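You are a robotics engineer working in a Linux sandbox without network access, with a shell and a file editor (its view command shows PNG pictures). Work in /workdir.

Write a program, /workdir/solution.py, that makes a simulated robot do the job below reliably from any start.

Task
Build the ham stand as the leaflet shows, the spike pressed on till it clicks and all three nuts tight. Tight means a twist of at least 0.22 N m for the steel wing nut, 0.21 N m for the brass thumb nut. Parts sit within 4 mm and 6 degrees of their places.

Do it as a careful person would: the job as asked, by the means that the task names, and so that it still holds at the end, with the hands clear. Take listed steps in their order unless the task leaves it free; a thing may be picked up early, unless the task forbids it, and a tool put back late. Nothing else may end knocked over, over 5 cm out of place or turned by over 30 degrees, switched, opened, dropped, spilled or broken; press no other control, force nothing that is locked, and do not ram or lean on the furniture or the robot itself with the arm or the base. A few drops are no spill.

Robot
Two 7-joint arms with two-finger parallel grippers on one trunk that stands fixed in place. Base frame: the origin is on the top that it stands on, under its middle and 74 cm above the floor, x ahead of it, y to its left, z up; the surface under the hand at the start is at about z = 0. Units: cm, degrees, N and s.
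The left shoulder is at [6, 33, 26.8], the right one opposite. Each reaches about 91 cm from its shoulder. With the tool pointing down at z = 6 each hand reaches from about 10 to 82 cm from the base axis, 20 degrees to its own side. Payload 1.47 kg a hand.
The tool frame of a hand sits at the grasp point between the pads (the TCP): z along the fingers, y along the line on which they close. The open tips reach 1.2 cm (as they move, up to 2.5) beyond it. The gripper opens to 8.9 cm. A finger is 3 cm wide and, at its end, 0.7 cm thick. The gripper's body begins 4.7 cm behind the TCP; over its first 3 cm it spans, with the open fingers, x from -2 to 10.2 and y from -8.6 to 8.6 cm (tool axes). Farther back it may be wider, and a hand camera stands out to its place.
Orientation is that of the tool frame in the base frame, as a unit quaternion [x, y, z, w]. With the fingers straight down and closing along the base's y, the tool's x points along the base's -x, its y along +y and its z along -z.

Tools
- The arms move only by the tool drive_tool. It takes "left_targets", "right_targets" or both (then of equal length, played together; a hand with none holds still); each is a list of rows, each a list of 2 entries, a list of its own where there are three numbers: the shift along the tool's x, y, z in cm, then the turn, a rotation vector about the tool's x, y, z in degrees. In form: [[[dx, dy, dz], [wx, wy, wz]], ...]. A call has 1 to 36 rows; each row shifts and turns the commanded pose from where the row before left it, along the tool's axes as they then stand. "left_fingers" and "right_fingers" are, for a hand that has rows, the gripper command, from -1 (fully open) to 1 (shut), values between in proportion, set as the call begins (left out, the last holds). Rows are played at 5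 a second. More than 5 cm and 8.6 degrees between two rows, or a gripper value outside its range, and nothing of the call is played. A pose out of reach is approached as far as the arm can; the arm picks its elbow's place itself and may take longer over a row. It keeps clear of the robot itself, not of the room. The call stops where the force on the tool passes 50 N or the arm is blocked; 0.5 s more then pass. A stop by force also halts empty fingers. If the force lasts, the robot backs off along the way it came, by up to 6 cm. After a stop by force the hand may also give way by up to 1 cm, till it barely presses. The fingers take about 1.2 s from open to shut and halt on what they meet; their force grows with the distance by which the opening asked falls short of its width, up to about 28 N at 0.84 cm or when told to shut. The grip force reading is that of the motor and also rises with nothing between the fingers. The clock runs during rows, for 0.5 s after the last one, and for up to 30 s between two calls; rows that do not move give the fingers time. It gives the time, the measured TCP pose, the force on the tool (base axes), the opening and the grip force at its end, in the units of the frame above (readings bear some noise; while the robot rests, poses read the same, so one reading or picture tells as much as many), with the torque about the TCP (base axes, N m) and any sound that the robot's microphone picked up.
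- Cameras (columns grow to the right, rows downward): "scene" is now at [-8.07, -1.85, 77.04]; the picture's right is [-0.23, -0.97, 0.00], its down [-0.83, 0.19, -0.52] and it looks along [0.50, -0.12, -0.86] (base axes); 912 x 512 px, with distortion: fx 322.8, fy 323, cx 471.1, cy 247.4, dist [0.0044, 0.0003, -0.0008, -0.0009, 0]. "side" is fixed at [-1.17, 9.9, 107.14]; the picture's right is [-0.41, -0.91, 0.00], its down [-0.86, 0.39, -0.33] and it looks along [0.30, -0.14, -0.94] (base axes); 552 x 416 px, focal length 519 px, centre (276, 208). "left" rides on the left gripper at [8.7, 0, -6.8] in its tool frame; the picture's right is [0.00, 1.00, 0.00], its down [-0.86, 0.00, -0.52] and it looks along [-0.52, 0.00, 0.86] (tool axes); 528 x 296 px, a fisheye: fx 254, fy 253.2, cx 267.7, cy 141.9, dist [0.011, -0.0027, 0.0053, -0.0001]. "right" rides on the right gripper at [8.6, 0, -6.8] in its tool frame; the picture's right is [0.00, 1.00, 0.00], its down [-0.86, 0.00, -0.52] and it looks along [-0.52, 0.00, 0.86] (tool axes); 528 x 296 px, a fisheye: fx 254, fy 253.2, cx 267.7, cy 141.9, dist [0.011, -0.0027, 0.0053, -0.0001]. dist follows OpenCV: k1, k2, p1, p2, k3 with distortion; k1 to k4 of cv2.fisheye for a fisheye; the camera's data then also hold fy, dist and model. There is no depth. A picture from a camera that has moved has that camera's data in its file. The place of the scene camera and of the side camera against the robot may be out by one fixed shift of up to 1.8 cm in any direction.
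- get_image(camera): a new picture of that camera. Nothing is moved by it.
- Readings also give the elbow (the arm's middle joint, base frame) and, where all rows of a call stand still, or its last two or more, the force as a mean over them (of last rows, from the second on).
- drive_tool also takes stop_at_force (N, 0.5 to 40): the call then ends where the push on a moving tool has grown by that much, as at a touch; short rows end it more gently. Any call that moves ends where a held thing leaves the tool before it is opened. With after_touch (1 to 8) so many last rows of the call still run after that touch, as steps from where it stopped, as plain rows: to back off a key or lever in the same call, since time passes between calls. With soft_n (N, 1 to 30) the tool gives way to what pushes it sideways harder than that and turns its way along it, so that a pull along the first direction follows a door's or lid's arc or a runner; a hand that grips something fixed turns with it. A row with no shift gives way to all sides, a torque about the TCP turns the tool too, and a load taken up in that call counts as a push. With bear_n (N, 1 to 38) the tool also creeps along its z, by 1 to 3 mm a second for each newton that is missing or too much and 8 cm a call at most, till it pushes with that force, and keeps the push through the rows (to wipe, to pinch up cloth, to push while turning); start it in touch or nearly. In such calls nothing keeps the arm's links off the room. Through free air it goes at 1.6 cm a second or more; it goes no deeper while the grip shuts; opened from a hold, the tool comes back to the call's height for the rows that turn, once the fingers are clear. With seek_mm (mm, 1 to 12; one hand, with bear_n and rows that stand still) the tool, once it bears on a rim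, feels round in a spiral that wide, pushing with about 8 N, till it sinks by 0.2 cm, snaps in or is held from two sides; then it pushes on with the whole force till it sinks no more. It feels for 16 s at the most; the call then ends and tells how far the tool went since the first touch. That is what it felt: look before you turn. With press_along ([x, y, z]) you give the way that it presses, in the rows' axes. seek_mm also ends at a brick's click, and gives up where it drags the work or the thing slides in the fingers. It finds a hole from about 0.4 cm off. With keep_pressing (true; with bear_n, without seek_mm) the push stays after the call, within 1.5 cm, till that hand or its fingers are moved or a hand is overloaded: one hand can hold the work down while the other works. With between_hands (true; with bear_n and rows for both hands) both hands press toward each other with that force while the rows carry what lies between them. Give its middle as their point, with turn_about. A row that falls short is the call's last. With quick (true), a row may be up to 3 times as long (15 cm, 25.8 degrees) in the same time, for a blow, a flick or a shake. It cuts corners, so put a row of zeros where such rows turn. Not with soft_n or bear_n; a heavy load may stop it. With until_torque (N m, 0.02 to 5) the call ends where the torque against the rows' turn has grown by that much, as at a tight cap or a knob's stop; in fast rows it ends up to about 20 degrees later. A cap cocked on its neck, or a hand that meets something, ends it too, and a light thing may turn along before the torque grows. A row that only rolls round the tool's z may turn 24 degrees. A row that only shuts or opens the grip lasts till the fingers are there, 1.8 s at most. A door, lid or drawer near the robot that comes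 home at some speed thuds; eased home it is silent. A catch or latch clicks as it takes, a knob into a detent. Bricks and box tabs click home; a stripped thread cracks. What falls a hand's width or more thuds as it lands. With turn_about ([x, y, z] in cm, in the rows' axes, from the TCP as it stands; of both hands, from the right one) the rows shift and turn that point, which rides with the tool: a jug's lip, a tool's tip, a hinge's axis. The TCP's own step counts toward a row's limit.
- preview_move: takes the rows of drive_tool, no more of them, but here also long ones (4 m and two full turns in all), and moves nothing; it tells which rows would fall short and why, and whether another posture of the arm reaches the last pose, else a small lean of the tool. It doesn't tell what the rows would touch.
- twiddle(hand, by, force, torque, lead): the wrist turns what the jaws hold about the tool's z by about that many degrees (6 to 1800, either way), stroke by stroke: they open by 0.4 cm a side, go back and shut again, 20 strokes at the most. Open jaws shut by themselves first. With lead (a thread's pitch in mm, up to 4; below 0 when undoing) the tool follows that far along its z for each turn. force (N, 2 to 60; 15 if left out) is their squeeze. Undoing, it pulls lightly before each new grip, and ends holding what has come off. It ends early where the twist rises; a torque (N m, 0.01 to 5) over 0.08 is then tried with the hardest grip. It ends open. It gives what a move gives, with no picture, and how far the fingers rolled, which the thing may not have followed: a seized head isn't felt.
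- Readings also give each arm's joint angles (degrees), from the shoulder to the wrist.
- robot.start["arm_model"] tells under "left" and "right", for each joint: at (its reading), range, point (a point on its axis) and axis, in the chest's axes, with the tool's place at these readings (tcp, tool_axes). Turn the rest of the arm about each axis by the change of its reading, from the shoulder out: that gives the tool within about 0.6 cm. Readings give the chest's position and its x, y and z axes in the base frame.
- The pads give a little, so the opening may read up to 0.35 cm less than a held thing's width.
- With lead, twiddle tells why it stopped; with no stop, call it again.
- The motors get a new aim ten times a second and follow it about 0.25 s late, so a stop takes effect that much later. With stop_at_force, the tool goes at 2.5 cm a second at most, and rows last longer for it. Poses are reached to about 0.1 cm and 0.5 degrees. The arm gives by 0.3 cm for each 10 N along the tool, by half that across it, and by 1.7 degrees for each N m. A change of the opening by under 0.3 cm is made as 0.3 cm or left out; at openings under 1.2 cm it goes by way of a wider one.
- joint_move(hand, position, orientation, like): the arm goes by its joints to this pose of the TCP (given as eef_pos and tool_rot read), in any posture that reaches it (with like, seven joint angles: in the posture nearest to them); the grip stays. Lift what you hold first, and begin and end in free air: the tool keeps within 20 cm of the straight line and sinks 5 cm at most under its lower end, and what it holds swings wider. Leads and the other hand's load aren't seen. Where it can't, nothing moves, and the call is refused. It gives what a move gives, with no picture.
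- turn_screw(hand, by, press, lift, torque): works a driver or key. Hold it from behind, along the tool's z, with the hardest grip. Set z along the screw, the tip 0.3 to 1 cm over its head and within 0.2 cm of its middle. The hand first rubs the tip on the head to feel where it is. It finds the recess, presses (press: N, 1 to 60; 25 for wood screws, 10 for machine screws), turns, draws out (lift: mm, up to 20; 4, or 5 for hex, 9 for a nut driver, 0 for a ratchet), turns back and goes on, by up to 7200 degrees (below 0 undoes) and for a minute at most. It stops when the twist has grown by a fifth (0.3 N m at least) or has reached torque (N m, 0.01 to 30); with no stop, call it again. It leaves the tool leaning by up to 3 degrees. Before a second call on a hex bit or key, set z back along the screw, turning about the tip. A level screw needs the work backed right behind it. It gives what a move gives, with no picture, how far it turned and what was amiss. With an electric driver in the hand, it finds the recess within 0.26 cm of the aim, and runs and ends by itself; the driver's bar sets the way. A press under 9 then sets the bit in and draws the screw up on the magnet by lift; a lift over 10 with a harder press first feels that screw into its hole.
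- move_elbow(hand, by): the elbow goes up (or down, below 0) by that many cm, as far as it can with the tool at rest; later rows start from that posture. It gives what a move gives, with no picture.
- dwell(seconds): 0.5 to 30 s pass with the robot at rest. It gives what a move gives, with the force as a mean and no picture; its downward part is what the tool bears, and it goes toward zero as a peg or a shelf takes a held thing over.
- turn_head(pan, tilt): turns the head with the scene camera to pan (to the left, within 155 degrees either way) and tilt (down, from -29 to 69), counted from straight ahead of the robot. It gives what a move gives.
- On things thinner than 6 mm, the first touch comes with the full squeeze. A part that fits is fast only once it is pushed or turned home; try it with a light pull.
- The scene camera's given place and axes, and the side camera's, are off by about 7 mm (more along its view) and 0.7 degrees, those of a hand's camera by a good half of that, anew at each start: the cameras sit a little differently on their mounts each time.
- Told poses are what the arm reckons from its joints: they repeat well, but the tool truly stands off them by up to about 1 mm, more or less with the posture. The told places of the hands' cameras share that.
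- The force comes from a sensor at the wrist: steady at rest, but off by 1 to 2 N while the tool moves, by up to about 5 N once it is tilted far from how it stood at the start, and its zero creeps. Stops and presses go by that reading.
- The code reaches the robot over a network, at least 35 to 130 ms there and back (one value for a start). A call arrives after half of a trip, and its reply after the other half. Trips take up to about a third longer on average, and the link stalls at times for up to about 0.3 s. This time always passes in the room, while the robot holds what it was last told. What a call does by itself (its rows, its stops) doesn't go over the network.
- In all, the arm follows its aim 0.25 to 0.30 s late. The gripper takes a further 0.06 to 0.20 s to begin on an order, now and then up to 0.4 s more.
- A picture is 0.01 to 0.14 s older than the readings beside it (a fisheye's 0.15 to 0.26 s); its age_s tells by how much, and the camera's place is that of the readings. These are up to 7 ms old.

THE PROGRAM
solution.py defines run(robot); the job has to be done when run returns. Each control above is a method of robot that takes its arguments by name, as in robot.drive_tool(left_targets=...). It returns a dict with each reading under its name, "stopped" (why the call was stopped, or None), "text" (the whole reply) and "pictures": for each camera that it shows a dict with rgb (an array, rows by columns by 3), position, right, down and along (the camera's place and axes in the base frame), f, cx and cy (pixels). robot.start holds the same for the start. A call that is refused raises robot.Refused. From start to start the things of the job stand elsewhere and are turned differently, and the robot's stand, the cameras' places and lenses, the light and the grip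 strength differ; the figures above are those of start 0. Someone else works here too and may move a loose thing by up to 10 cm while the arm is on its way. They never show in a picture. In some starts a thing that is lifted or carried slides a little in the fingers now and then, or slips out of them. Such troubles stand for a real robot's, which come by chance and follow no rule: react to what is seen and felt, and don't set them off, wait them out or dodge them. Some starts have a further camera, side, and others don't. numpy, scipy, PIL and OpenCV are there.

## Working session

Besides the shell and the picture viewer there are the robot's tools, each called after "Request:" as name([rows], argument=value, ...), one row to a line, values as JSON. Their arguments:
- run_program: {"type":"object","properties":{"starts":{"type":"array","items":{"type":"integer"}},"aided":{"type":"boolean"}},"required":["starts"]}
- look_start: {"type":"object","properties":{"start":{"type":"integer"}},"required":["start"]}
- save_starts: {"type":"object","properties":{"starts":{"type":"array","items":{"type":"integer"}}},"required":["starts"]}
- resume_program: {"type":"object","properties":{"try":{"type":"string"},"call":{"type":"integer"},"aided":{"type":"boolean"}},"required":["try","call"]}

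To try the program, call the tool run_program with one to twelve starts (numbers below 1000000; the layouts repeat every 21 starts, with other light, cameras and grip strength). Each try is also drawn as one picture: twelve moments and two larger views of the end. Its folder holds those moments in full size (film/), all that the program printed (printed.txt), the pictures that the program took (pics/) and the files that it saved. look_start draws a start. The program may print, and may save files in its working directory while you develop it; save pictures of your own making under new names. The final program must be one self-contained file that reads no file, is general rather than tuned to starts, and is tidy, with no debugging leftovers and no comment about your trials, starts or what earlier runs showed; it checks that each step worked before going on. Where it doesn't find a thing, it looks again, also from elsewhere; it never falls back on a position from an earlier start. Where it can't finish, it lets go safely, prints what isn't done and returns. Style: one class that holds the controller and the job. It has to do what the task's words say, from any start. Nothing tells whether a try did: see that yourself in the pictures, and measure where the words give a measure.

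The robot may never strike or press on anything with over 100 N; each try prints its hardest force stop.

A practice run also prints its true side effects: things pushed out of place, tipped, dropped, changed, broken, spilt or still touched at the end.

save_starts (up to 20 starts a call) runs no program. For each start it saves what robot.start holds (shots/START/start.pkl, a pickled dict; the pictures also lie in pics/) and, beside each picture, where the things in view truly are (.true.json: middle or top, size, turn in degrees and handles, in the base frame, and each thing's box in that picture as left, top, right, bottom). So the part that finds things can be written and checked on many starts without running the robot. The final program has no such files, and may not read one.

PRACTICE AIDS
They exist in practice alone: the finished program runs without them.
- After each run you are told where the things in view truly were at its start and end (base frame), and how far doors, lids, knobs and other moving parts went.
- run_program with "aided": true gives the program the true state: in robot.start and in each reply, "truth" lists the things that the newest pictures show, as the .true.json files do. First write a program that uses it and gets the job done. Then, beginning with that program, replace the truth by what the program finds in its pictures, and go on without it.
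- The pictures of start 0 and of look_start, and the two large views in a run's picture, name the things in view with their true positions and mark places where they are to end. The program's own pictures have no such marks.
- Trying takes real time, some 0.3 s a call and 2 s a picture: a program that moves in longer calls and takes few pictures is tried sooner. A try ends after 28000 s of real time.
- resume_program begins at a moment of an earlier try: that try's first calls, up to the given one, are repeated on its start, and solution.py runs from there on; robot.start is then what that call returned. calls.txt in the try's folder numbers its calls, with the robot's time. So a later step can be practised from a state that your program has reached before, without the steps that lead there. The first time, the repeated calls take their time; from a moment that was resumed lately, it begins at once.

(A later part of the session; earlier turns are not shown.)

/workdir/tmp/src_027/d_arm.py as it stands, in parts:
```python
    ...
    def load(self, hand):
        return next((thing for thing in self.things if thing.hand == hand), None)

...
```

```bash
cd /workdir; cat src/h_job.py src/i_main.py
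```

```text
    # ------------------------------------------------------------------ handling

    def grasp(self, thing):
        """Grips a thing, looking on the way down whether it is still there."""
        plan, hand = thing.plan, thing.plan.hand
        self.set_opening(hand, gaping(plan.width))
        self.approach(hand, plan.start, plan.pick)
        thing.pose = plan.pick @ inverse(plan.tool)
        for back, step in ((3, 2.0), (0, 0.5)):
            if not self.confirm(thing, self.look(hand), RESTING):
                self.lose(thing, "is no longer where it was")
            tool = thing.pose @ plan.tool
            if (np.any(np.greater(gap_between(tool, plan.pick), (2, 25)))
                    or self.height(self.hand_shape(self.width(hand)), tool) < 0):
                raise RuntimeError(f"the {thing.kind.name} lies otherwise than it seemed")
            if self.move(hand, tool @ shift(z=-back), step, stop_at_force=6):
                self.barred.append((hand, tool))
                self.lose(thing, "could not be reached: the fingers met something")
        off = inverse(self.tool(hand)) @ tool
        self.set_opening(hand, plan.width - 0.3 if thing.kind is CUP else 0)
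        self.debug("gripped", self.width(hand), plan.width, self.readings[hand + "_grip_force"], self.force(hand))  # DBG
        if self.is_empty(hand):
            self.barred.append((hand, tool))
            self.lose(thing, "is not between the fingers")
        thing.hand = hand
        thing.anchor = thing.grip = (shift(off[0, 3], 0, off[2, 3])
                                     @ turn(Y, turn_between(np.eye(4), off)[1]) @ inverse(plan.tool))

    def take(self, thing):
        """Grips and lifts a thing; one that is stuck on a rod has to come right off it."""
        self.grasp(thing)
        hand = thing.hand
        if self.lift(hand, LIFT + thing.kind.entry * (thing.pose[2, 3] > 15), stop_at_force=14):
            self.barred.append((hand, thing.plan.pick))
            self.release(thing)
            self.lose(thing, "does not come away")
        self.regauge(thing)

    def held_pose(self, thing):
        return self.tool(thing.hand) @ thing.grip

    def has_shifted(self, thing):
        return gap_between(thing.grip, inverse(thing.plan.tool))[1] > 6

    def bring(self, thing, goal, step=0.5):
        """Moves a held thing to a pose; a turn too fine for the arm is left out."""
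        at = self.held_pose(thing)
        if gap_between(at, goal)[1] < FINEST_TURN:
            goal = pose(goal[:3, 3], at[:3, :3])
        return self.move(thing.hand, goal @ inverse(thing.grip), step, stop_at_force=8)

    def wind(self, hand, axle, angle, step=5.0, **options):
        """Turns the hand clockwise about a frame's z; tells whether the call was stopped."""
        local, rows = inverse(self.tool(hand)) @ axle, int(np.clip(round(abs(angle) / step), 1, 36))
        return self.drive(hand, [[[0, 0, 0], (-angle / rows * local[:3, 2]).tolist()]] * rows,
                          turn_about=local[:3, 3].tolist(), **options)

    def release(self, thing):
        hand = thing.hand
        thing.pose, thing.hand = self.held_pose(thing), None
        self.set_opening(hand, self.width(hand) + GAPE)
        self.move(hand, self.tool(hand) @ shift(z=-HOVER), 1.5)

    def leave(self, thing):
        """Lets go of a thing that touches the table, and looks how it has come to rest."""
        hand = thing.hand
        self.release(thing)
        thing.pose = settled(thing.kind, thing.pose)
        thing.sure &= self.confirm(thing, self.look(hand), RESTING)

    def stage(self, thing):
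        """Sets a held thing down on the table; by touch alone if the hold is not understood."""
        plan, hand = thing.plan, thing.hand
        self.approach(hand, plan.end, plan.goal @ plan.tool)
        self.regauge(thing)
        if self.has_shifted(thing):
            raise RuntimeError(f"the {thing.kind.name} has shifted in the fingers")
        if thing.sure:
            self.bring(thing, shift(z=0.7) @ plan.goal, 1.0)
        self.lift(hand, -2.2 if thing.sure else -LIFT - 2, 0.1, stop_at_force=2)
        thing.staged.append(plan.frame)
        self.debug("set down", self.height(thing.shape, self.held_pose(thing)))  # DBG
        self.leave(thing)

    def erect(self, upright):
        """Raises the lying upright by one of its rods, its foot staying on the table."""
        self.grasp(upright)
        foot = self.held_pose(upright) @ FOOT
        self.wind(upright.hand, foot, -90, 2.5, stop_at_force=25)
        self.debug("erected", self.held_pose(upright)[:3, 2:].T, self.force(upright.hand))  # DBG
        self.leave(upright)

    def drag(self, thing):
        """Draws a thing that lies too close to something else a little way into the open."""
        plan = self.plan_dragging(thing)
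        if not plan:
            self.barred.clear()
            self.lose(thing, "is out of every hand's way")
        hand = plan.hand
        self.debug("drag", hand, plan.way, plan.pick[:3, 2:].T)  # DBG
        self.set_opening(hand, 0)
        self.approach(hand, plan.start, plan.pick)
        self.move(hand, plan.pick @ shift(z=0.8), 0.2, stop_at_force=2)
        self.drive(hand, self.rows(hand, pose(plan.way) @ self.tool(hand), 0.2),
                   **self.bearing(hand, 4))
        self.debug("dragged", self.tool(hand)[:3, 3] - plan.pick[:3, 3], self.force(hand))  # DBG
        self.move(hand, self.tool(hand) @ shift(z=-HOVER), 1.5)
        thing.pose, thing.sure = pose(plan.way / 2) @ thing.pose, False

    # ------------------------------------------------------------------ mounting

    def aim(self, thing, host, seat, gap, sees_host):
        """Measures the hold and the host, and brings a held thing to this gap over its entry."""
        view = self.regauge(thing)
        if sees_host:
            self.check_host(host, view)
        if not thing.sure or self.has_shifted(thing):
            raise RuntimeError(f"the {thing.kind.name} has shifted in the fingers")
        self.bring(thing, shift(z=thing.kind.entry + gap) @ host.pose @ seat)

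    def bearing(self, hand, force):
        return dict(bear_n=force, press_along=(-self.tool(hand)[2, :3]).tolist())

    def sink(self, thing, seat, force):
        """Lowers a held thing till it bears with this force, giving way to what guides it."""
        for _ in range(4):
            before = self.held_pose(thing)[2, 3]
            rows = int(np.clip(10 + 3.2 * (before - seat[2, 3]), 10, 36))
            self.drive(thing.hand, [STILL] * rows, soft_n=2, **self.bearing(thing.hand, force))
            now = self.held_pose(thing)[2, 3]
            if now < seat[2, 3] + 0.12 or now > before - 0.1 or thing.kind.pitch:
                return

    def insert(self, thing, host):
        """Puts a held thing into its seat, a nut onto its thread; if it sticks, aims a bit aside."""
        plan, hand, kind = thing.plan, thing.hand, thing.kind
        seat = inverse(host.pose) @ plan.goal
        self.approach(hand, plan.end, plan.goal @ plan.tool)
        if kind.pitch:
            seat = seat @ turn(Z, 90)
            self.wind(hand, self.held_pose(thing), -90, 22.5)
        self.aim(thing, host, seat, 0.9, True)
        closing = unit((seat @ plan.tool)[:3, 1] * (1, 1, 0))
        for k, (across, along) in enumerate(RETRIES):
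            aimed = pose(along * closing + across * np.cross(closing, Z)) @ seat
            self.aim(thing, host, aimed, 0.3, kind not in (SADDLE, BAR))
            self.debug("aimed", self.off(thing, host, seat))  # DBG
            self.sink(thing, host.pose @ seat, 4 if kind.pitch else 8 if k else 5)
            self.debug("sunk", self.off(thing, host, seat))  # DBG
            gap = (self.held_pose(thing) - host.pose @ seat)[2, 3]
            if gap < kind.entry + 0.3 and self.catch(thing) if kind.pitch else gap < 0.5:
                thing.host, thing.seat = host, seat
                return
            self.lift(hand, kind.entry + 0.9 - (self.held_pose(thing) - host.pose @ seat)[2, 3])
        thing.sure, thing.plan.failed = False, True
        raise RuntimeError(f"the {kind.name} does not go onto its seat")

    def catch(self, nut):
        """Gives a held nut half a turn and tells by a light pull whether the thread has it."""
        hand, start = nut.hand, self.tool(nut.hand)
        self.wind(hand, self.held_pose(nut), 180, until_torque=TWIST, **self.bearing(hand, 3))
        self.rest()
        before = self.tool(hand)[2, 3]
        self.lift(hand, 0.6, 0.05, stop_at_force=4)
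        self.debug("catch", before - start[2, 3], self.tool(hand)[2, 3] - before, self.force(hand))  # DBG
        if self.tool(hand)[2, 3] < before + 0.3:
            return True
        self.lift(hand, 0.6)
        self.wind(hand, self.held_pose(nut), -gap_between(start, self.tool(hand))[1], 20)
        return False

    def twist(self, hand):
        return self.readings[hand + "_wrist_torque"][2]

    def stroke(self, nut):
        """Grips a nut and gives it half a turn; tells whether it has come tight on the way.

        Where the twist rises, the hand goes on in small steps, so as to read it at rest.
        """
        hand = nut.plan.hand
        start, idle = self.tool(hand), self.twist(hand)
        self.set_opening(hand, 0)
        if self.is_empty(hand):
            self.lose(nut, "is not on its thread")
        while True:
            left = 180 - (turn_between(start, self.tool(hand))[2] + 90) % 360 + 90
            if left < 3 or not self.wind(hand, nut.pose, left, until_torque=0.2):
                return False
            twists = [0, 0]
            for _ in range(24):
                self.wind(hand, nut.pose, 0.6)
                twists.append(self.twist(hand) - idle)
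                self.debug("ramp", round(self.twist(hand) - idle, 2), turn_between(start, self.tool(hand))[2].round(1))  # DBG
                if np.mean(twists[-3:]) > TWIST:
                    return True

    def screw(self, nut):
        """Runs a nut down in half turns, letting go between them, until it is tight."""
        plan, hand, host = nut.plan, nut.plan.hand, nut.host
        start = shift(z=plan.tool[2, 3]) @ nut.seat @ pose(axes=plan.tool[:3, :3])
        for count in range(24):
            gap = max((nut.pose - host.pose @ nut.seat)[2, 3] - nut.kind.pitch / 2, 0)
            back = (turn_between(self.tool(hand), host.pose @ start)[2] - 90) % 360 - 270
            self.drive(hand, [[[0, 0, 0], [0, 0, back / 9]]] * 9)
            if count % 3 == 0:
                self.check_host(host, self.look(hand))
            nut.pose = shift(z=gap) @ host.pose @ nut.seat
            self.move(hand, shift(z=gap) @ host.pose @ start)
            tight = self.stroke(nut)
            self.debug("stroke", count, round(gap, 2), tight, self.readings[hand + "_wrist_torque"], self.force(hand), self.width(hand))  # DBG
            self.set_opening(hand, SWEEP)
            if tight:
                return
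        self.lose(nut, "does not get tight")

    def press(self, spike):
        """Takes the spike by its cone, where the fingers cannot slide off, and pushes till it clicks."""
        plan, hand = spike.plan, spike.plan.hand
        self.move(hand, spike.pose @ shift(z=2.4 + fingertip(1.0)) @ pose(axes=plan.tool[:3, :3]))
        self.set_opening(hand, 0)
        self.debug("cone", self.width(hand), self.force(hand))  # DBG
        if not 0.6 < self.width(hand) < 1.45:
            self.lose(spike, "is not on its stud")
        for force in (14, 26, 38):
            if not self.clicked:
                self.drive(hand, [STILL] * 14, soft_n=2, **self.bearing(hand, force))
                self.debug("press", (self.tool(hand) @ shift(z=fingertip(1)) - spike.pose)[:3, 3], self.force(hand), self.width(hand), self.clicked)  # DBG
        if not self.clicked:
            self.lift(hand, -0.6, 0.05)
        self.set_opening(hand, plan.width + GAPE)
        if not self.clicked:
            self.lose(spike, "has not clicked")

    def finish(self, thing):
        """Lets go of a thing that is in its seat, makes it fast if it has to be, and checks it."""
        plan, hand, kind = thing.plan, thing.plan.hand, thing.kind
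        in_hand, thing.hand = thing.hand, None
        if in_hand:
            thing.pose = self.tool(hand) @ thing.grip
        self.set_opening(hand, SWEEP if kind.pitch else plan.width + GAPE)
        if not in_hand:
            self.approach(hand, plan.end, plan.goal @ plan.tool)
            self.check_host(thing.host, self.look(hand))
        if kind.pitch:
            self.screw(thing)
        self.note(thing, thing.host.pose @ thing.seat)
        if kind is SPIKE and not self.clicked:
            self.press(thing)
        self.move(hand, self.tool(hand) @ shift(z=-HOVER), 1.5)
        if not (kind.pitch or kind is SPIKE):
            self.check_seated(thing, self.look(hand))
        thing.done = True

    def recover(self):
        """Draws the hands out into free air: a loaded one upwards, an empty one along its fingers."""
        for hand in HANDS:
            load = self.load(hand)
            if not load and self.width(hand) < SWEEP:
                self.set_opening(hand, self.width(hand) + GAPE)
            for _ in range(4):
                if self.gaps(hand, self.joints(hand)[None])[3:].min() < -0.5:
                    tool = self.tool(hand)
                    self.move(hand, shift(z=3) @ tool if load else tool @ shift(z=-3), 1.0,
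                              stop_at_force=20)
            if load:
                self.regauge(load)

    # ------------------------------------------------------------------- the job

    def choose(self, kind, seat):
        """The part to go on with: one that is in hand or half mounted, else the nearest."""
        parts = [thing for thing in self.things if thing.kind is kind and not thing.done
                 and (thing.sure or thing.hand)]
        if not parts:
            raise RuntimeError(f"no {kind.name} is to be seen")
        return min(parts, key=lambda thing: (not (thing.hand or thing.host), thing.pose[2, 2] < 0.9,
                                             np.linalg.norm((thing.pose - seat)[:3, 3])))

    def advance(self, kind, host_kind, seat):
        """Does what a step of the leaflet needs next; tells whether the step is then done."""
        self.search()
        host = next(thing for thing in self.things if thing.kind is host_kind)
        thing = self.choose(kind, host.pose @ seat)
        if not thing.host:
            self.fetch(thing, host, host.pose @ seat)
        if thing.host:
            self.checkpoint(f"in{sum(t.done for t in self.things)}")  # DBG
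            self.finish(thing)
        return thing.done

    def fetch(self, thing, host, seat):
        """Takes a thing to its seat or, if no hand can, to a better place."""
        if thing.hand:
            ready = thing.sure and not thing.plan.failed
        else:
            ready = tilt(thing.pose[:3, 2]) < 3
        flat = thing.kind is UPRIGHT and not thing.hand and abs(thing.pose[2, 0]) > 0.8
        seating = self.plan_seating(thing, seat) if ready else None
        plan = seating or (self.plan_erecting(thing) if flat else self.plan_staging(thing, seat))
        if not (plan or thing.hand):
            return self.drag(thing)
        if not plan:
            self.barred.clear()
            raise RuntimeError(f"the {thing.kind.name} cannot be put down anywhere")
        thing.plan = plan
        self.debug("plan", thing.kind.name, plan.hand, bool(seating), round(plan.cost, 1), plan.width, plan.goal[:3, 3], tilt(plan.goal[:3, 2]).round())  # DBG
        if flat:
            return self.erect(thing)
        if not thing.hand:
            self.take(thing)
            if not thing.sure or self.has_shifted(thing):
                return
        if seating:
            self.insert(thing, host)
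        else:
            self.stage(thing)

    def persist(self, action, *arguments):
        """Repeats an action until it tells that it is done, setting things right after setbacks."""
        for _ in range(25):
            try:
                if action(*arguments):
                    return
            except (RuntimeError, self.robot.Refused) as setback:
                print(f"Setback: {setback}.")
                self.debug("SETBACK", setback)  # DBG
                with suppress(RuntimeError, self.robot.Refused):
                    self.recover()
        raise RuntimeError("after too many setbacks")

    def let_go(self, thing):
        """Sets a held thing down at a free spot or, failing that, on whatever is under it."""
        with suppress(RuntimeError, self.robot.Refused):
            plan = self.plan_staging(thing, thing.pose)
            if plan:
                thing.plan = plan
                self.stage(thing)
        if thing.hand:
            with suppress(RuntimeError, self.robot.Refused):
                self.lift(thing.hand, -self.held_pose(thing)[2, 3] - 2, 0.5, stop_at_force=3)
                self.release(thing)

    def build(self):
        """Does the leaflet's steps in their order, and tells what is left if it cannot."""
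        try:
            self.persist(self.survey)
            self.report()  # DBG
            for step in STEPS:
                self.persist(self.advance, *step)
                self.checkpoint(f"done{sum(t.done for t in self.things) - 1}")  # DBG
            print("The ham stand is built.")
        except RuntimeError as failure:
            for thing in filter(None, map(self.load, HANDS)):
                self.let_go(thing)
            left = [thing.kind.name for thing in self.things[2:] if not thing.done]
            print(f"Stopped {failure}. Not mounted: {', '.join(left)}.")


def run(robot):
    HamStand(robot).build()
```

```bash
cd /workdir; cat dev/devbase.py dev/x1.py dev/x3.py; cat dev/lg.py dev/stg.py; grep -h REFUSED runs/028_*/log.txt | cut -c1-330 | head -30
```

```text
import pickle,os
np.set_printoptions(precision=2, suppress=True, linewidth=170)
TN={'ham stand board':BOARD,'wooden upright':UPRIGHT,'dark brace':BRACE,'steel spacer':SPACER,'hoof saddle':SADDLE,'clamp bar':BAR,'red drip cup':CUP,'black cradle':CRADLE,'steel wing nut':WING_NUT,'brass thumb nut':THUMB_NUT,'blunt spike':SPIKE,'leaflet':LEAFLET}
def truepose(t):
    k=TN[t['name']]; y=t['yaw']+(-90 if k is WING_NUT else 18 if k is THUMB_NUT else 0)
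    return shift(*t['centre'][:2])@turn(Z,y+(180 if k in(SPIKE,WING_NUT) else 0))@k.rests[0]
class Counter:
    def __init__(s,robot): s.r=robot; s.n=0; s.start=robot.start; s.Refused=robot.Refused; s.log=open('log.txt','w'); s.truth=None
    def __getattr__(s,name):
        def f(**kw):
            s.n+=1
            try: r=getattr(s.r,name)(**kw)
            except s.Refused as e:
                s.log.write(f'{s.n} {name} REFUSED {e} {kw}\n'); s.log.flush(); raise
            if r.get('truth'): s.truth=r['truth']
            k={a:(f'{len(b)}x{np.round(b[0],2).tolist()}' if a.endswith('targets') else np.round(b,2).tolist() if isinstance(b,list) else b) for a,b in kw.items()}
            extra=[l for l in [l.split('; the commanded')[0] for l in r['text'].split('\n')] if not l.startswith(('left_','right_','chest','head','time','left joints allow','right joints allow'))] if name!='get_image' else ''
            h=kw.get('hand') or ('left' if 'left_targets' in kw else 'right' if 'right_targets' in kw else None)
            st=' '.join(str(r.get(h+x)) for x in('_eef_pos','_ft_force','_wrist_torque','_width')) if h else ''
            s.log.write(f"{s.n} t={r.get('time')} {name} {k} -> {st} {extra}\n"); s.log.flush()
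            return r
        return f
class Dev(HamStand):
    def __init__(s,robot):
        robot=Counter(robot)
        if 'arm_model' not in robot.start: robot.start=dict(robot.start,**{k:v for k,v in pickle.load(open('/workdir/runs/006_start0/start.pkl','rb')).items() if k=='arm_model'})
        super().__init__(robot)
    def debug(s,*a): s.robot.log.write('   # '+' '.join(map(str,a))+'\n'); s.robot.log.flush()
    def look(s,hand):
        v=super().look(hand)
        pickle.dump((v.lens,{k:x for k,x in s.readings.items() if k!='pictures'},dict(s.state(),truth=s.robot.truth)),open(f'v{s.robot.n:04d}.pkl','wb'))
        return v
    def state(s):
        ix=lambda t:None if t is None else [u is t for u in s.things].index(True)
        return dict(things=[dict(vars(t),kind=None,shape=None,host=ix(t.host)) for t in s.things],mounts=s.mounts,calibrated=s.calibrated,table=s.table,arms=s.arms)
    def restore(s,st):
        for t,d in zip(s.things,st['things']):
            vars(t).update({k:v for k,v in d.items() if k not in('kind','shape')}); t.host=None if d['host'] is None else s.things[d['host']]
        s.mounts,s.calibrated,s.table,s.arms=st['mounts'],st['calibrated'],st['table'],st['arms']
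    def checkpoint(s,name,extra=None):
        pickle.dump((s.state(),extra,s.robot.n),open(f'cp_{name}.pkl','wb')); s.debug(f'[cp {name} call {s.robot.n}]')
    def resume(s,d,name):
        st,extra,s.robot.n=pickle.load(open(f'/workdir/runs/{d}/cp_{name}.pkl','rb')); s.restore(st); return extra
    def resume_view(s,d,n):
        s.restore(pickle.load(open(f'/workdir/runs/{d}/v{n:04d}.pkl','rb'))[2]); s.robot.n=n
    def report(s):
        s.checkpoint('survey'); tr=[t for t in (s.robot.start.get('truth') or []) if t['name'] in TN]; out=[]
        pickle.dump(tr,open('truth.pkl','wb'))
        for th in s.things:
            if th.pose is None: out.append('NONE '+th.kind.name); continue
            e=min([(np.linalg.norm(carry(th.pose,th.shape.middle[None])-carry(truepose(t),th.shape.middle[None])),min(gap_between(th.pose,truepose(t)@q)[1] for q in th.kind.symmetries)) for t in tr if TN[t['name']] is th.kind],default=(0,0))
            if any(u is not th and u.pose is not None and u.kind is th.kind and gap_between(u.pose,th.pose)[0]<1.5 for u in s.things): out.append('TWICE '+th.kind.name)
            if not th.sure or e[0]>.7 or (e[1]>22 and not th.kind.round): out.append(f"{th.kind.name}{'' if th.sure else '?'} {e[0]:.1f} {e[1]:.0f}")
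        if out: print('survey:',', '.join(out))
    def off(s,th,host,seat):
        at=s.tool(th.hand)@th.grip; S=host.pose@seat
        return f"{host.pose[:3,:3].T@(at-S)[:3,3]} {host.pose[:3,:3].T@S[:3,:3]@turn_between(S,at)} F{s.force(th.hand)}"
def show(r): return [l[:70] for l in r['text'].split('\n') if not l.startswith(('left','right','chest','head'))]
class Stop(Exception): pass
class Data(Dev):
    dropped=None; nd=0; sb=[]
    def debug(s,*a):
        super().debug(*a)
        if a[0]=='DROP': s.dropped=next(t for t in s.things if t.hand and t.kind.name==a[1]); print('DROP',s.robot.n,*a[1:])
        if a[0]=='SETBACK':
            s.sb.append((sum(t.done for t in s.things),str(a[1])))
            if s.sb[-3:]==[s.sb[-1]]*3 and 'left the f' not in s.sb[-1][1] or s.readings['time']>2300: raise Stop(s.sb[-1])
    def look(s,hand):
        v=super().look(hand); v.truth=s.robot.truth; v.n=s.robot.n; return v
    def search(s):
        if s.dropped is not None:
            th,s.dropped=s.dropped,None
            V=[v for h in HANDS for v in s.overview(h,46)]; C=[]
            known=[carry(t.pose,t.shape.middle[None])[0] for t in s.things if t.kind is th.kind and t.sure]
            tr=[t for v in V for t in v.truth if TN.get(t['name']) is th.kind and all(np.linalg.norm(k-t['centre'])>2 for k in known)]
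            if tr:
                c=np.array(tr[-1]['centre']); print('  lies at',c,tr[-1].get('size'),'on board',carry(inverse(s.board.pose),c[None])[0])
                for h in s.nearest_hands(c):
                    tools=[viewpoint(c,hd+60*k,lean,23+1.3*th.shape.radius+f) for k,(lean,f) in enumerate([(35,0),(20,0),(20,8),(35,16)]) for hd in (0,120,240)]
                    C+=s.views_from(h,tools,5-len(C)) if len(C)<3 else []
            else: print('  not in view')
            pickle.dump((s.things.index(th) if 0 else [t is th for t in s.things].index(True),[v.n for v in V],[v.n for v in C],tr[-1] if tr else None),open(f'drop{s.nd}.pkl','wb')); s.nd+=1
        super().search()
def run(robot):
    j=Data(robot)
    try: j.build()
    except Exception as e:
        import traceback; print('EXC',traceback.format_exc()[-250:] if not isinstance(e,(Stop,RuntimeError)) else e)
    import time; print('done',sum(t.done for t in j.things),'cpu',round(time.process_time()),'t',j.readings['time'],'calls',j.robot.n)
# real job with deliberate drops, nuts not run down
class Stop(Exception): pass
class Data(Dev):
    todrop=False; sb=0; rec=None
    def debug(s,*a):
        super().debug(*a)
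        if a[0]=='DROP': s.rec.append('D')
        if a[0]=='found' and s.rec is not None:
            tr=[np.linalg.norm(np.array(t['centre'])-a[3]) for t in s.seen if TN.get(t['name']) and TN[t['name']].name==a[1]]
            s.rec.append(f"f{a[2][1:]}"+(f"e{min(tr):.0f}" if tr and min(tr)>1 else '')+(f"h{a[5]:.0f}" if a[5]>.5 else '')+(f"t{tilt(a[4]):.0f}" if tilt(a[4])>3 else ''))
        if a[0]=='drag': s.rec.append('DRAG')
        if a[0]=='plan': s.rec.append('S' if a[3] else 's')
        if a[0]=='SETBACK' and s.rec is not None:
            s.sb+=1
            if 'left the f' not in str(a[1]): s.rec.append('['+' '.join(str(a[1]).split()[-3:])+']')
        if s.rec is not None and (s.sb>7 or len(s.rec)>24 or s.readings['time']>3200): raise Stop
    def look(s,hand):
        v=super().look(hand); s.seen=(getattr(s,'seen',[])+list(s.robot.truth or []))[-70:]; return v
    def screw(s,nut): pass
    def take(s,thing):
        if not s.todrop: return super().take(thing)
        if thing.kind in(SPIKE,WING_NUT) and thing.pose[2,2]<.9 and s.rng.random()<.5: return super().take(thing)
        s.todrop=False; mode=s.rng.choice(4,p=(.2,.35,.25,.2)); hand=thing.plan.hand; s.rec.append('abcd'[mode])
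        if mode==0: s.grasp(thing); s.lift(hand,s.rng.uniform(1.5,5))
        else:
            super().take(thing)
            if mode==3:
                T=s.tool(hand); R=thing.shape.radius
                P=[carry(s.board.pose,np.array([[s.rng.uniform(-20,20),s.rng.choice((-1,1))*(7.5+R*s.rng.uniform(.5,.9)),0]]))[0] for _ in range(12)]
                s.move(hand,shift(z=.01)@T); G=[pose(p*(1,1,0)-(s.held_pose(thing)[:3,3]-T[:3,3])*(1,1,0)+Z*(T[2,3]+1),T[:3,:3]) for p in P]
                q,c=s.postures(hand,np.array(G)[:,None]); ok=[k for k in np.flatnonzero(c<6) if s.gaps(hand,q[k,None],1).min()>0]
                if ok: s.travel(hand,q[ok[0]])
            elif mode==2: s.travel(hand,thing.plan.end)
            else:
                s.make_way(hand,thing.plan.end); r=s.route(hand,thing.plan.end,BERTH) or s.route(hand,thing.plan.end,BERTH/4)
                if r:
                    k=s.rng.integers(len(r))
                    for q in r[:k]: s.travel(hand,q)
                    s.travel(hand,s.joints(hand)+s.rng.uniform(.15,.85)*(r[k]-s.joints(hand)))
        s.seen=[]
        s.robot.drive_tool(**{hand+'_targets':[STILL]*5,hand+'_fingers':1-2*(s.width(hand)+.7)/OPEN})
        s.set_opening(hand,0); s.rec.append('stuck'); s.regauge(thing)
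def run(robot):
    import time,traceback
    j=Data(robot); j.rng=np.random.default_rng(int(abs(robot.start['left_eef_pos'][0]*1000+robot.start['right_eef_pos'][1]*100))+SEED); out=[]
    try:
        j.persist(j.survey); j.report()
        for n,step in enumerate(STEPS):
            j.todrop=j.rng.random()<PDROP; j.sb=0; j.rec=[]; out.append((f'{n}{step[0].name[:3]}@{j.robot.n}',j.rec))
            j.persist(j.advance,*step); j.checkpoint(f'done{n}')
    except Stop: print('STOP')
    except Exception: print('EXC',traceback.format_exc()[-300:])
    print('; '.join(a+' '+' '.join(r) for a,r in out if r not in(['S'],['s','S'])))
    print('done',sum(t.done for t in j.things),'cpu',round(time.process_time()),'calls',j.robot.n)
SEED,PDROP=0,0.7
# lg.py run from to [mode]: compact log
import sys,re,glob
d=glob.glob(f'/workdir/runs/{sys.argv[1]}')[0] if glob.glob(f'/workdir/runs/{sys.argv[1]}') else glob.glob(f'/workdir/runs/{sys.argv[1]}*')[0]
a,b=int(sys.argv[2]),int(sys.argv[3]); mode=sys.argv[4] if len(sys.argv)>4 else 'a'
n=0
for l in open(d+'/log.txt'):
    l=l.rstrip()
    if not l.startswith('   #'):
        n=int(l.split()[0])
        if not a<=n<=b: continue
        if mode=='d' and not ('stopped' in l or 'heard' in l or 'REFUSED' in l or 'reach' in l): continue
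        if ' dwell ' in l and l.endswith('[]'): continue
        if 'get_image' in l: print(n,'pic',l.split("'")[3][0]) if mode=='a' else 0; continue
        l=re.sub(r"\{'hand': '(\w)\w+', 'position.*\} ->",r'\1',l)
        l=l.replace('drive_tool','D').replace('joint_move','J').replace("_targets'",'').replace("'",'').replace('0.0,','0,').replace('0.0]','0]').replace(', ',' ').replace('stop_at_force','saf').replace('[0 0 0]','0').replace('-0 ','0 ')
        print(l[:260])
    elif a<=n<=b: print(f' {n}#',re.sub(r'\s+',' ',l[4:])[:200])
# stg.py run from to: staging summary
import sys,re,subprocess
o=subprocess.run(['python3','lg.py',*sys.argv[1:4],'d'],capture_output=True,text=True).stdout
last=''
for l in o.split('\n'):
    if re.search(r'# +(plan|found|DROP|SETB|drag|erect)',l): print(re.sub(r'\s+',' ',l)[:130].replace('plan ','').replace('False ','').replace('wing nut','').replace('spike',''),end='\n' if 'plan' not in l else ' ')
    elif 'gripped' in l: print('g',l.split()[2],end=' ')
    elif 'set down' in l: last='down'; print(f'down {float(l.split()[-1]):.2f}',end=' ')
    elif 'confirm' in l and last=='down': last=''; print('->',re.sub(r'\s+',' ',l).split('# confirm')[1][-62:])
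198 joint_move REFUSED it found no way there; nothing moved {'hand': 'left', 'position': [29.790669081741296, 52.96116139066949, 47.248121638789726], 'orientation': [0.9063307858276276, -0.4225689351088586, 2.1569045188799476e-05, 3.573256727893917e-05], 'like': [-40.0, -25.0, 0.0, 100.0, 0.0, 105.0, -90.0]}
277 joint_move REFUSED it found no way there; nothing moved {'hand': 'right', 'position': [16.032209619358984, 25.55533046829627, 15.043795559303064], 'orientation': [0.8123497602228297, -0.5831705047118274, -0.00016944271450457587, -2.8093238638838064e-05], 'like': [104.3, 31.1, -30.0, 92.0, 17.1, 61.5, 141.0]}
1103 joint_move REFUSED it found no way there; nothing moved {'hand': 'right', 'position': [38.25223327501861, -70.79640172072348, 18.590788747630242], 'orientation': [-0.43075611120100177, 0.8140373430898656, -0.33051897494350235, 0.2062755048969196], 'like': [-52.74999999999999, -5.349999999999998, 5.800000000000004, 141.35, 9
1107 joint_move REFUSED it found no way there; nothing moved {'hand': 'right', 'position': [44.5095972701132, -65.13174024277788, 9.06368833049477], 'orientation': [0.747852387616058, -0.5980895359082035, 0.18910336205127326, -0.21736060322647352], 'like': [-53.45, 12.150000000000002, 7.449999999999996, 132.3, 60.650000000000006
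1111 joint_move REFUSED it found no way there; nothing moved {'hand': 'right', 'position': [45.1502538171984, -62.36633752274801, 12.38924710343754], 'orientation': [0.8115592275015894, -0.5056744545409909, 0.21900109274286805, -0.19417385936094583], 'like': [-50.55, 4.850000000000001, 7.5, 136.2, 59.1, 30.550000000000004, -29.3
1115 joint_move REFUSED it found no way there; nothing moved {'hand': 'right', 'position': [49.171313800018886, -67.33231007274964, 18.199454391414037], 'orientation': [0.768164149850517, -0.5390388461340692, 0.3231576126868201, -0.12218886449034129], 'like': [-44.8, 4.449999999999999, 6.699999999999996, 131.2, 66.6, 16.1, -28.8
1119 joint_move REFUSED it found no way there; nothing moved {'hand': 'right', 'position': [58.94415722580625, -61.84707764977346, 16.65116965157334], 'orientation': [0.9246329521372526, -0.20941223699480502, 0.287608176548192, -0.13594835637625352], 'like': [-26.532516638233588, 17.07001955906434, -8.100000000000001, 114.585996
680 joint_move REFUSED it found no way there; nothing moved {'hand': 'left', 'position': [3.60950757301422, 41.81759320655767, 28.376912749941056], 'orientation': [0.7327745112215345, 0.6795760021308117, -0.025589052965823665, 0.023731274728854418], 'like': [-101.76875220332307, -79.79854879816656, 0.0, 154.8238121645591, -1.171
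506 joint_move REFUSED it found no way there; nothing moved {'hand': 'left', 'position': [29.36821818725545, 42.722192734950454, 13.021438884097662], 'orientation': [0.912506892667866, -0.068749042819274, -0.3398648175819284, 0.2170176161399621], 'like': [-58.0, 9.649999999999999, 33.8, 129.0, -0.9000000000000021, 90.4, -30.4500
663 joint_move REFUSED it found no way there; nothing moved {'hand': 'left', 'position': [53.06623779641704, 56.92508933689491, 15.025576072076674], 'orientation': [0.8373925528776128, -0.34649593661726835, 0.39038770661046435, 0.16220886788415187], 'like': [-44.5, 18.5, 0.0, 116.1, 59.4, 62.9, -126.8]}
1036 joint_move REFUSED it found no way there; nothing moved {'hand': 'left', 'position': [21.266352046178653, -12.317860003638316, 37.340591859463686], 'orientation': [-0.00010003754372019112, 0.9913559000790186, -0.0012230889856032817, 0.1311944107968851], 'like': [78.6, -3.0, 0.0, 98.4, -14.9, 81.7, -99.6]}
914 joint_move REFUSED it found no way there; nothing moved {'hand': 'right', 'position': [37.52926313318805, -62.41746677406923, 35.75681551208268], 'orientation': [0.9887124887039516, -0.09328204385380921, -0.11625271981965637, 0.015211183708925564], 'like': [50.0, 10.0, -95.0, 95.0, 0.0, 95.0, -35.1]}
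729 joint_move REFUSED it found no way there; nothing moved {'hand': 'left', 'position': [11.511840378197878, -10.705915086611277, 24.017800412762924], 'orientation': [0.7397392269419356, -0.6523536066366387, -0.12375193843345535, -0.10911510328767321], 'like': [82.8, 9.7, 0.0, 101.2, -0.0, 88.1, -0.0]}
```

```bash
cd /workdir/dev; for r in 25 26 27 28 29 30 32 33 34; do echo == $r $(grep -c REFUSED ../runs/028_start$r/log.txt) $(grep -c 'found no way$' ../runs/028_start$r/log.txt); done; python3 lg.py 028_start25 192 203 | cut -c1-200; echo; python3 lg.py 028_start25 272 281 | cut -c1-200;  echo; python3 lg.py 028_start26 1094 1112 | cut -c1-220
```

```text
== 25 2 2
== 26 5 5
== 27 1 0
== 28 3 3
== 29 0 0
== 30 0 0
== 32 1 0
== 33 1 0
== 34 0 0
192 t=316.4 D {left: 23x[[-0.09 0 0.04] 0] saf: 2} -> [34.01 33.62 2.97] [1.0 1.6 1.2] [0 0.06 -0.12] 1.6 [stopped in row 10 (left hand): the force on the tool changed by as much as was asked]
 192#  set down -0.06276862848070214
193 t=317.5 D {left: 1x[0 0] left_fingers: 0.2800899887514061} -> [34.01 33.62 2.96] [0.8 1.6 0.9] [-0.01 0.06 -0.12] 3.19 []
194 t=319.3 D {left: 5x[[0.01 0 -1.4] 0]} -> [34.08 40 6.0] [0.4 1.9 1.1] [0 0.04 -0.09] 3.19 []
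196 pic l
 196#  confirm spike 0.76 [1. 1.] [-0.01 0.03 -0. ] [ 0.01 0.01 -0. ]
 196#  plan spike right True 0.7 1.6 [25.9 17.75 3.49] 0.0
197 t=323.2 D {right: 1x[0 0] right_fingers: 0.2800899887514061} -> [36.56 -38.39 47.23] [-0.4 0.1 0] [-0.01 -0.08 0] 3.17 []
198 J REFUSED it found no way there; nothing moved {hand: left position: [29.790669081741296 52.96116139066949 47.248121638789726] orientation: [0.9063307858276276 -0.4225689351088586 2.15690451887994
199 t=328.7 D {left: 12x[[0.09 0.02 -0.99] [-0.61 -2.03 -1.48]] saf: 10} -> [33.82 50.32 12.02] [0 1.1 1.2] [-0.02 -0.03 0.01] 3.19 []
 199#  SETBACK the left arm was stopped: it found no way
200 t=329.9 D {left: 1x[0 0] left_fingers: -0.07761529808773893} -> [33.82 50.32 12.01] [0.2 1.2 1.3] [-0.02 -0.02 0] 4.8 []
201 t=331.1 D {right: 1x[0 0] right_fingers: -0.07311586051743513} -> [36.56 -38.38 47.23] [-0.4 0.1 0.1] [-0.02 -0.07 0] 4.75 []
 201#  plan spike right True 0.7 1.6 [25.9 17.75 3.49] 0.0
202 t=332.7 D {right: 1x[0 0] right_fingers: 0.2800899887514061} -> [36.56 -38.38 47.22] [-0.5 0.1 0] [-0.02 -0.09 0] 3.17 []
203 t=334.7 J l [29.78 52.97 47.29] [0.1 0.8 0.3] [-0.12 0.01 0.01] 4.8 []

272 pic l
 272#  found brass thumb nut 0.83 [16.05 25.59 0.82] [-0. 0. 1.] -0.1
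 272#  plan brass thumb nut right True 9.5 3.06 [25.98 10.44 3.52] 0.0
273 t=460.7 D {right: 1x[0 0] right_fingers: -0.04836895388076479} -> [36.6 -38.32 47.3] [-0.3 -0.4 -0.6] [0.05 -0.07 -0.01] 4.68 []
274 t=463.2 J l [38.84 36.95 20.49] [0 0.7 1.6] [-0.06 -0.09 0.03] 8.88 []
275 t=465.0 J l [37.52 62.37 35.82] [-0.2 0.2 0.9] [-0.04 -0.05 0] 8.88 []
276 t=467.0 J r [45.14 -4.06 33.36] [-0.3 0 -0.6] [0 -0.06 -0.01] 4.68 []
277 J REFUSED it found no way there; nothing moved {hand: right position: [16.032209619358984 25.55533046829627 15.043795559303064] orientation: [0.8123497602228297 -0.5831705047118274 -0.000169442714
278 t=472.9 D {right: 14x[[-0.78 0.25 0.5] [-0.12 0.07 -0.24]] saf: 10} -> [40.09 7.02 27.94] [-0.5 0 -0.6] [0 -0.09 -0.01] 4.68 []
 278#  SETBACK the right arm was stopped: it found no way
279 t=474.1 D {right: 1x[0 0] right_fingers: -0.4128233970753654} -> [40.07 6.99 27.96] [-0.6 -0.1 -0.3] [0 -0.1 -0.01] 6.28 []
 279#  plan brass thumb nut right False 5.2 3.06 [ 42. -48. 0.] 0.0
280 t=494.7 D {right: 1x[0 0] right_fingers: -0.04836895388076479} -> [40.07 7.0 27.96] [-0.6 -0.1 -0.2] [0 -0.12 -0.01] 4.68 []
281 t=495.5 J l [37.53 62.31 35.73] [0.1 0.9 1.2] [-0.13 -0.04 0.02] 8.88 []

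1094 pic r
 1094#  confirm wing nut 0.74 [0.93 1. ] [-0.09 0.02 0.02] [ 1.33 -0.03 0. ]
1095 t=1693.1 D {right: 2x[[-0.01 -0.09 2.01] [-0.06 0.07 -0.63]] saf: 6} -> [11.57 -48.94 5.7] [0.3 0.7 -0.8] [-0.09 0.04 0.02] 5.74 []
1097 pic r
 1097#  confirm wing nut 0.91 [0.95 1. ] [0.01 0.01 0.03] [ 0.38 -0.01 0.01]
1098 t=1696.1 D {right: 6x[[0.01 0.01 0.48] [-0.03 0.01 -0.09]] saf: 6} -> [11.64 -49.1 2.85] [0.4 0.5 -0.9] [-0.07 0.05 0.02] 5.74 []
1099 t=1698.0 D {right: 1x[0 0] right_fingers: 1.0} -> [11.63 -49.09 2.85] [0.3 0.5 -0.4] [-0.05 0.03 0.01] 4.22 []
 1099#  gripped 4.22 4.18 27.4 [ 0.3 0.5 -0.4]
1100 t=1700.6 D {right: 6x[[-0.07 0 -0.83] 0] saf: 14} -> [11.59 -49.13 7.81] [0.1 0.4 -1.1] [-0.04 0.01 0.01] 4.22 []
1102 pic r
 1102#  held wing nut 0.83 [-0.05 0.03 -0.03] [-0.05 0.07 0.05]
1103 J REFUSED it found no way there; nothing moved {hand: right position: [38.25223327501861 -70.79640172072348 18.590788747630242] orientation: [-0.43075611120100177 0.8140373430898656 -0.33051897494350235 0.2062755048
1104 t=1708.0 D {right: 10x[[-0.67 0.61 -0.18] [-0.82 -1.31 -2.47]] saf: 10} -> [15.56 -57.2 10.18] [0.6 0.9 -1.0] [-0.14 0.07 -0.02] 4.22 []
 1104#  SETBACK the right arm was stopped: it found no way
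1106 pic r
 1106#  held wing nut 0.85 [-0.04 0.02 -0.04] [-0.22 0.16 -0.13]
 1106#  plan wing nut right False 6.3 4.18 [ 34. -56.41 0.29] 20.0
1107 J REFUSED it found no way there; nothing moved {hand: right position: [44.5095972701132 -65.13174024277788 9.06368833049477] orientation: [0.747852387616058 -0.5980895359082035 0.18910336205127326 -0.217360603226473
1108 t=1719.7 D {right: 11x[[-0.82 0.4 -0.07] [-0.29 -1.26 -2.71]] saf: 10} -> [20.97 -64.74 14.05] [0.3 1.0 -1.2] [-0.17 0 -0.04] 4.22 []
 1108#  SETBACK the right arm was stopped: it found no way
1110 pic r
 1110#  held wing nut 0.91 [-0.02 0.01 -0.02] [-0.2 0.19 -0.17]
 1110#  plan wing nut right False 6.4 4.18 [ 38. -48.41 0.29] 20.0
1111 J REFUSED it found no way there; nothing moved {hand: right position: [45.1502538171984 -62.36633752274801 12.38924710343754] orientation: [0.8115592275015894 -0.5056744545409909 0.21900109274286805 -0.1941738593609
1112 t=1730.4 D {right: 8x[[-0.94 0.24 0] [-0.2 -1.23 -3.72]] saf: 10} -> [26.75 -68.52 17.71] [0.7 0.9 -1.4] [-0.18 0 -0.09] 4.22 []
 1112#  SETBACK the right arm was stopped: it found no way
```

```bash
cd /workdir/dev; python3 - <<'E'
import pickle,re
for run,ns in (('028_start26',(1102,1106,1110,1114,1118,1122)),('028_start25',(196,)),('028_start28',range(495,507)),('028_start28',range(655,664)),('028_start28',range(1025,1037))):
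    for n in ns:
        try: l,r,s=pickle.load(open(f'../runs/{run}/v{n:04d}.pkl','rb'))
        except Exception: continue
        print(run,n,r['left_joint angles'],r['right_joint angles'])
print(s['arms']['left'].limits)
E
grep REFUSED ../runs/028_start26/log.txt | sed 's/.*like/like/' | cut -c1-150; python3 lg.py 028_start26 1116 1126 | cut -c1-150; python3 lg.py 028_start28 503 511 | cut -c1-150;  python3 lg.py 028_start28 660 668 | cut -c1-150; python3 lg.py 028_start28 1033 1040 | cut -c1-150
```

```text
028_start26 1102 [14.9, -18.2, 0.5, 146.4, -0.5, 52.6, 142.1] [1.6, -30.3, -48.4, 165.4, 138.4, -41.7, 97.3]
028_start26 1106 [14.9, -18.2, 0.5, 146.4, -0.5, 52.6, 142.1] [1.0, -30.8, -45.1, 162.9, 121.9, -36.7, 86.2]
028_start26 1110 [14.9, -18.2, 0.5, 146.4, -0.4, 52.6, 142.1] [2.6, -28.1, -45.0, 159.1, 102.4, -30.6, 73.3]
028_start26 1114 [14.9, -18.2, 0.5, 146.4, -0.4, 52.6, 142.1] [5.5, -26.0, -46.6, 155.0, 89.6, -25.0, 54.9]
028_start26 1118 [14.9, -18.2, 0.5, 146.4, -0.4, 52.6, 142.1] [7.6, -22.1, -46.2, 147.5, 87.9, -20.7, 28.7]
028_start26 1122 [14.9, -18.2, 0.5, 146.4, -0.4, 52.6, 142.1] [8.6, -15.1, -45.4, 141.4, 71.8, -10.5, 15.3]
028_start25 196 [-95.4, 34.8, 49.2, 136.0, 20.1, 69.6, -145.7] [-10.2, -25.0, 0.2, 100.0, 0.1, 105.2, 62.3]
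028_start28 497 [-59.1, 49.4, 59.7, 128.0, -23.8, 97.4, -147.1] [-10.5, -24.9, 0.4, 99.9, 0.2, 105.1, 78.4]
028_start28 500 [-62.4, 48.9, 58.9, 134.8, -25.8, 92.4, -147.1] [-10.5, -24.9, 0.4, 99.9, 0.2, 105.1, 78.4]
028_start28 505 [-69.8, 41.6, 67.6, 141.8, -21.8, 94.0, -148.4] [-10.5, -24.9, 0.4, 99.9, 0.2, 105.1, 78.4]
028_start28 657 [-56.1, 15.9, -1.3, 133.5, 8.7, 75.3, 5.6] [72.2, 7.2, -9.0, 123.7, 1.2, 49.7, 122.6]
028_start28 662 [-55.5, 7.8, -2.2, 138.5, 9.9, 77.7, 8.0] [72.2, 7.2, -9.0, 123.7, 1.2, 49.7, 122.6]
028_start28 1025 [70.8, 43.9, 1.2, 72.5, 13.3, 71.2, 57.6] [83.9, 10.1, -129.0, 94.9, 0.1, 95.1, -89.7]
028_start28 1028 [71.3, 45.4, 1.7, 76.5, 13.6, 65.7, 57.1] [83.9, 10.1, -129.0, 94.9, 0.1, 95.1, -89.7]
028_start28 1033 [71.4, 43.2, 2.1, 76.9, 13.2, 67.4, 58.2] [83.9, 10.1, -129.0, 94.9, 0.1, 95.1, -89.7]
[[-175. -116. -175.   -3. -175.  -95. -175.]
 [ 175.  118.  175.  181.  175.  178.  175.]]
like': [-52.74999999999999, -5.349999999999998, 5.800000000000004, 141.35, 93.2, 12.399999999999999, -10.700000000000003]}
like': [-53.45, 12.150000000000002, 7.449999999999996, 132.3, 60.650000000000006, 30.10000000000001, -21.499999999999986]}
like': [-50.55, 4.850000000000001, 7.5, 136.2, 59.1, 30.550000000000004, -29.39999999999999]}
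like': [-44.8, 4.449999999999999, 6.699999999999996, 131.2, 66.6, 16.1, -28.85]}
like': [-26.532516638233588, 17.07001955906434, -8.100000000000001, 114.58599669809198, 56.73568176860245, 34.40329114197269, -52.578037325223804]}
1116 t=1740.4 D {right: 8x[[-0.89 -0.18 0] [0.28 -0.83 -3.63]] saf: 10} -> [32.03 -70.87 21.94] [0.5 1.1 -1.3] [-0.18 -0.04 -0.1] 4.22 []
 1116#  SETBACK the right arm was stopped: it found no way
1118 pic r
 1118#  held wing nut 0.82 [ 0. -0.03 -0. ] [-0.2 -0. -0.15]
 1118#  plan wing nut right False 6.7 4.18 [ 54. -48.41 0.29] 20.0
1119 J REFUSED it found no way there; nothing moved {hand: right position: [58.94415722580625 -61.84707764977346 16.65116965157334] orientation: [0.92
1120 t=1751.4 D {right: 10x[[-0.84 -0.34 0.17] [0.26 -0.86 -3.27]] saf: 10} -> [40.3 -71.83 25.96] [0.7 1.3 -1.2] [-0.18 -0.04 -0.14] 4.22 []
 1120#  SETBACK the right arm was stopped: it found no way
1122 pic r
 1122#  held wing nut 0.83 [ 0.03 -0.01 0.03] [-0.18 0.12 -0.05]
 1122#  plan wing nut right False 6.8 4.18 [ 37.71 -60.29 0.29] 20.0
1123 t=1760.8 J r [40.54 -70.48 11.96] [0.5 1.2 -1.2] [-0.15 -0.04 -0.08] 4.22 []
1124 t=1763.3 J r [36.72 -61.27 7.64] [0.6 1.1 -1.2] [0.05 -0.08 -0.02] 4.22 []
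1125 t=None preview_move {right: 3x[[-1.51 -0.01 0.7] [0 0 0]]} -> None None None None [every row is in reach]
503 t=814.8 D {left: 6x[[0.76 0 -0.35] 0] saf: 14} -> [19.37 31.97 7.71] [-0.8 -0.3 -0.9] [0.01 -0.05 -0.06] 3.13 []
505 pic l
 505#  held brass thumb nut 0.60 [-0.01 0.02 0.04] [-0.01 -0. -0.01]
506 J REFUSED it found no way there; nothing moved {hand: left position: [29.36821818725545 42.722192734950454 13.021438884097662] orientation: [0.912
507 t=819.0 D {left: 4x[[-0.09 0.38 -0.26] [0.97 0.4 -6.82]] saf: 10} -> [20.49 33.52 7.8] [-0.8 -0.4 -0.8] [0 -0.06 -0.06] 3.13 []
 507#  SETBACK the left arm was stopped: it found no way
509 pic l
 509#  held brass thumb nut 0.82 [-0. -0.02 0.04] [ 0.03 -0.12 -0.01]
510 t=822.3 D {right: 1x[0 0] right_fingers: -0.43082114735658017} -> [36.63 -38.4 47.21] [-0.1 0.3 -0.8] [-0.06 -0.01 0] 6.35 []
 510#  plan brass thumb nut left False 2.0 3.06 [38.9 52. 1.76] 95.0
511 t=833.5 J l [39.71 51.98 38.01] [-0.2 0.1 -0.4] [-0.03 -0.06 0.01] 3.13 []
660 t=1053.8 D {left: 6x[[-0.59 -0.01 -0.59] 0] saf: 14} -> [21.56 50.64 8.07] [0 -0.7 -0.2] [0.11 -0.03 -0.03] 5.48 []
662 pic l
 662#  held drip cup 0.64 [-0.12 -0.03 0.1 ] [ 0.15 -0.03 -0.05]
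663 J REFUSED it found no way there; nothing moved {hand: left position: [53.06623779641704 56.92508933689491 15.025576072076674] orientation: [0.8373
664 t=1058.8 D {left: 5x[[0.34 0.87 -0.37] [-1.17 0.78 4.03]] saf: 10} -> [26.48 51.62 8.1] [0.1 -0.8 0.2] [0.17 -0.03 -0.03] 5.48 []
 664#  SETBACK the left arm was stopped: it found no way
666 pic l
 666#  held drip cup 0.56 [-0.14 -0.01 0.06] [ 0.24 -0.1 -0.03]
 666#  plan drip cup left False 2.6 5.4 [54. 54.38 4.18] 85.0
667 t=1065.2 J l [33.34 58.29 10.4] [-0.7 -0.4 -1.3] [0.03 -0.07 -0.04] 5.48 []
668 t=1068.1 J l [54.04 54.61 20.29] [-0.7 0.4 -1.0] [-0.04 -0.08 -0.08] 5.48 []
1033 pic l
 1033#  held spacer 0.65 [0.03 0.03 0.05] [-0. -0.14 -0. ]
1034 t=1635.3 J r [35.66 -61.69 42.15] [-0.2 -0.4 -0.8] [0.04 -0.03 -0.02] 1.59 []
1035 t=1636.3 J r [35.68 -61.68 42.15] [-0.3 -0.2 -0.5] [0.02 -0.05 -0.01] 1.59 []
1036 J REFUSED it found no way there; nothing moved {hand: left position: [21.266352046178653 -12.317860003638316 37.340591859463686] orientation: [-0
1037 t=1638.9 D {left: 5x[[-0.22 -0.22 -0.77] [0.32 0.67 4.51]] saf: 10} -> [19.58 -26.65 13.27] [-0.3 -0.6 -0.8] [0.08 -0.08 -0.02] 1.8 []
 1037#  SETBACK the left arm was stopped: it found no way
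1039 pic l
 1039#  held spacer 0.75 [-0. 0.01 0.04] [ 0.05 -0.23 0. ]
1040 t=1641.4 D {right: 1x[0 0] right_fingers: 0.2823397075365579} -> [35.69 -61.68 42.15] [-0.1 -0.3 -0.8] [0.04 -0.02 -0.01] 3.19 []
 1040#  plan spacer left True 0.5 1.8 [ 22.84 -12.39 19.4 ] 0.0Traceback (most recent call last):
  File "/workdir/dev/lg.py", line 9, in <module>
    n=int(l.split()[0])
ValueError: invalid literal for int() with base 10: '[26.9'
Traceback (most recent call last):
  File "/workdir/dev/lg.py", line 9, in <module>
    n=int(l.split()[0])
ValueError: invalid literal for int() with base 10: '[26.9'
Traceback (most recent call last):
  File "/workdir/dev/lg.py", line 9, in <module>
    n=int(l.split()[0])
ValueError: invalid literal for int() with base 10: '[26.9'
```

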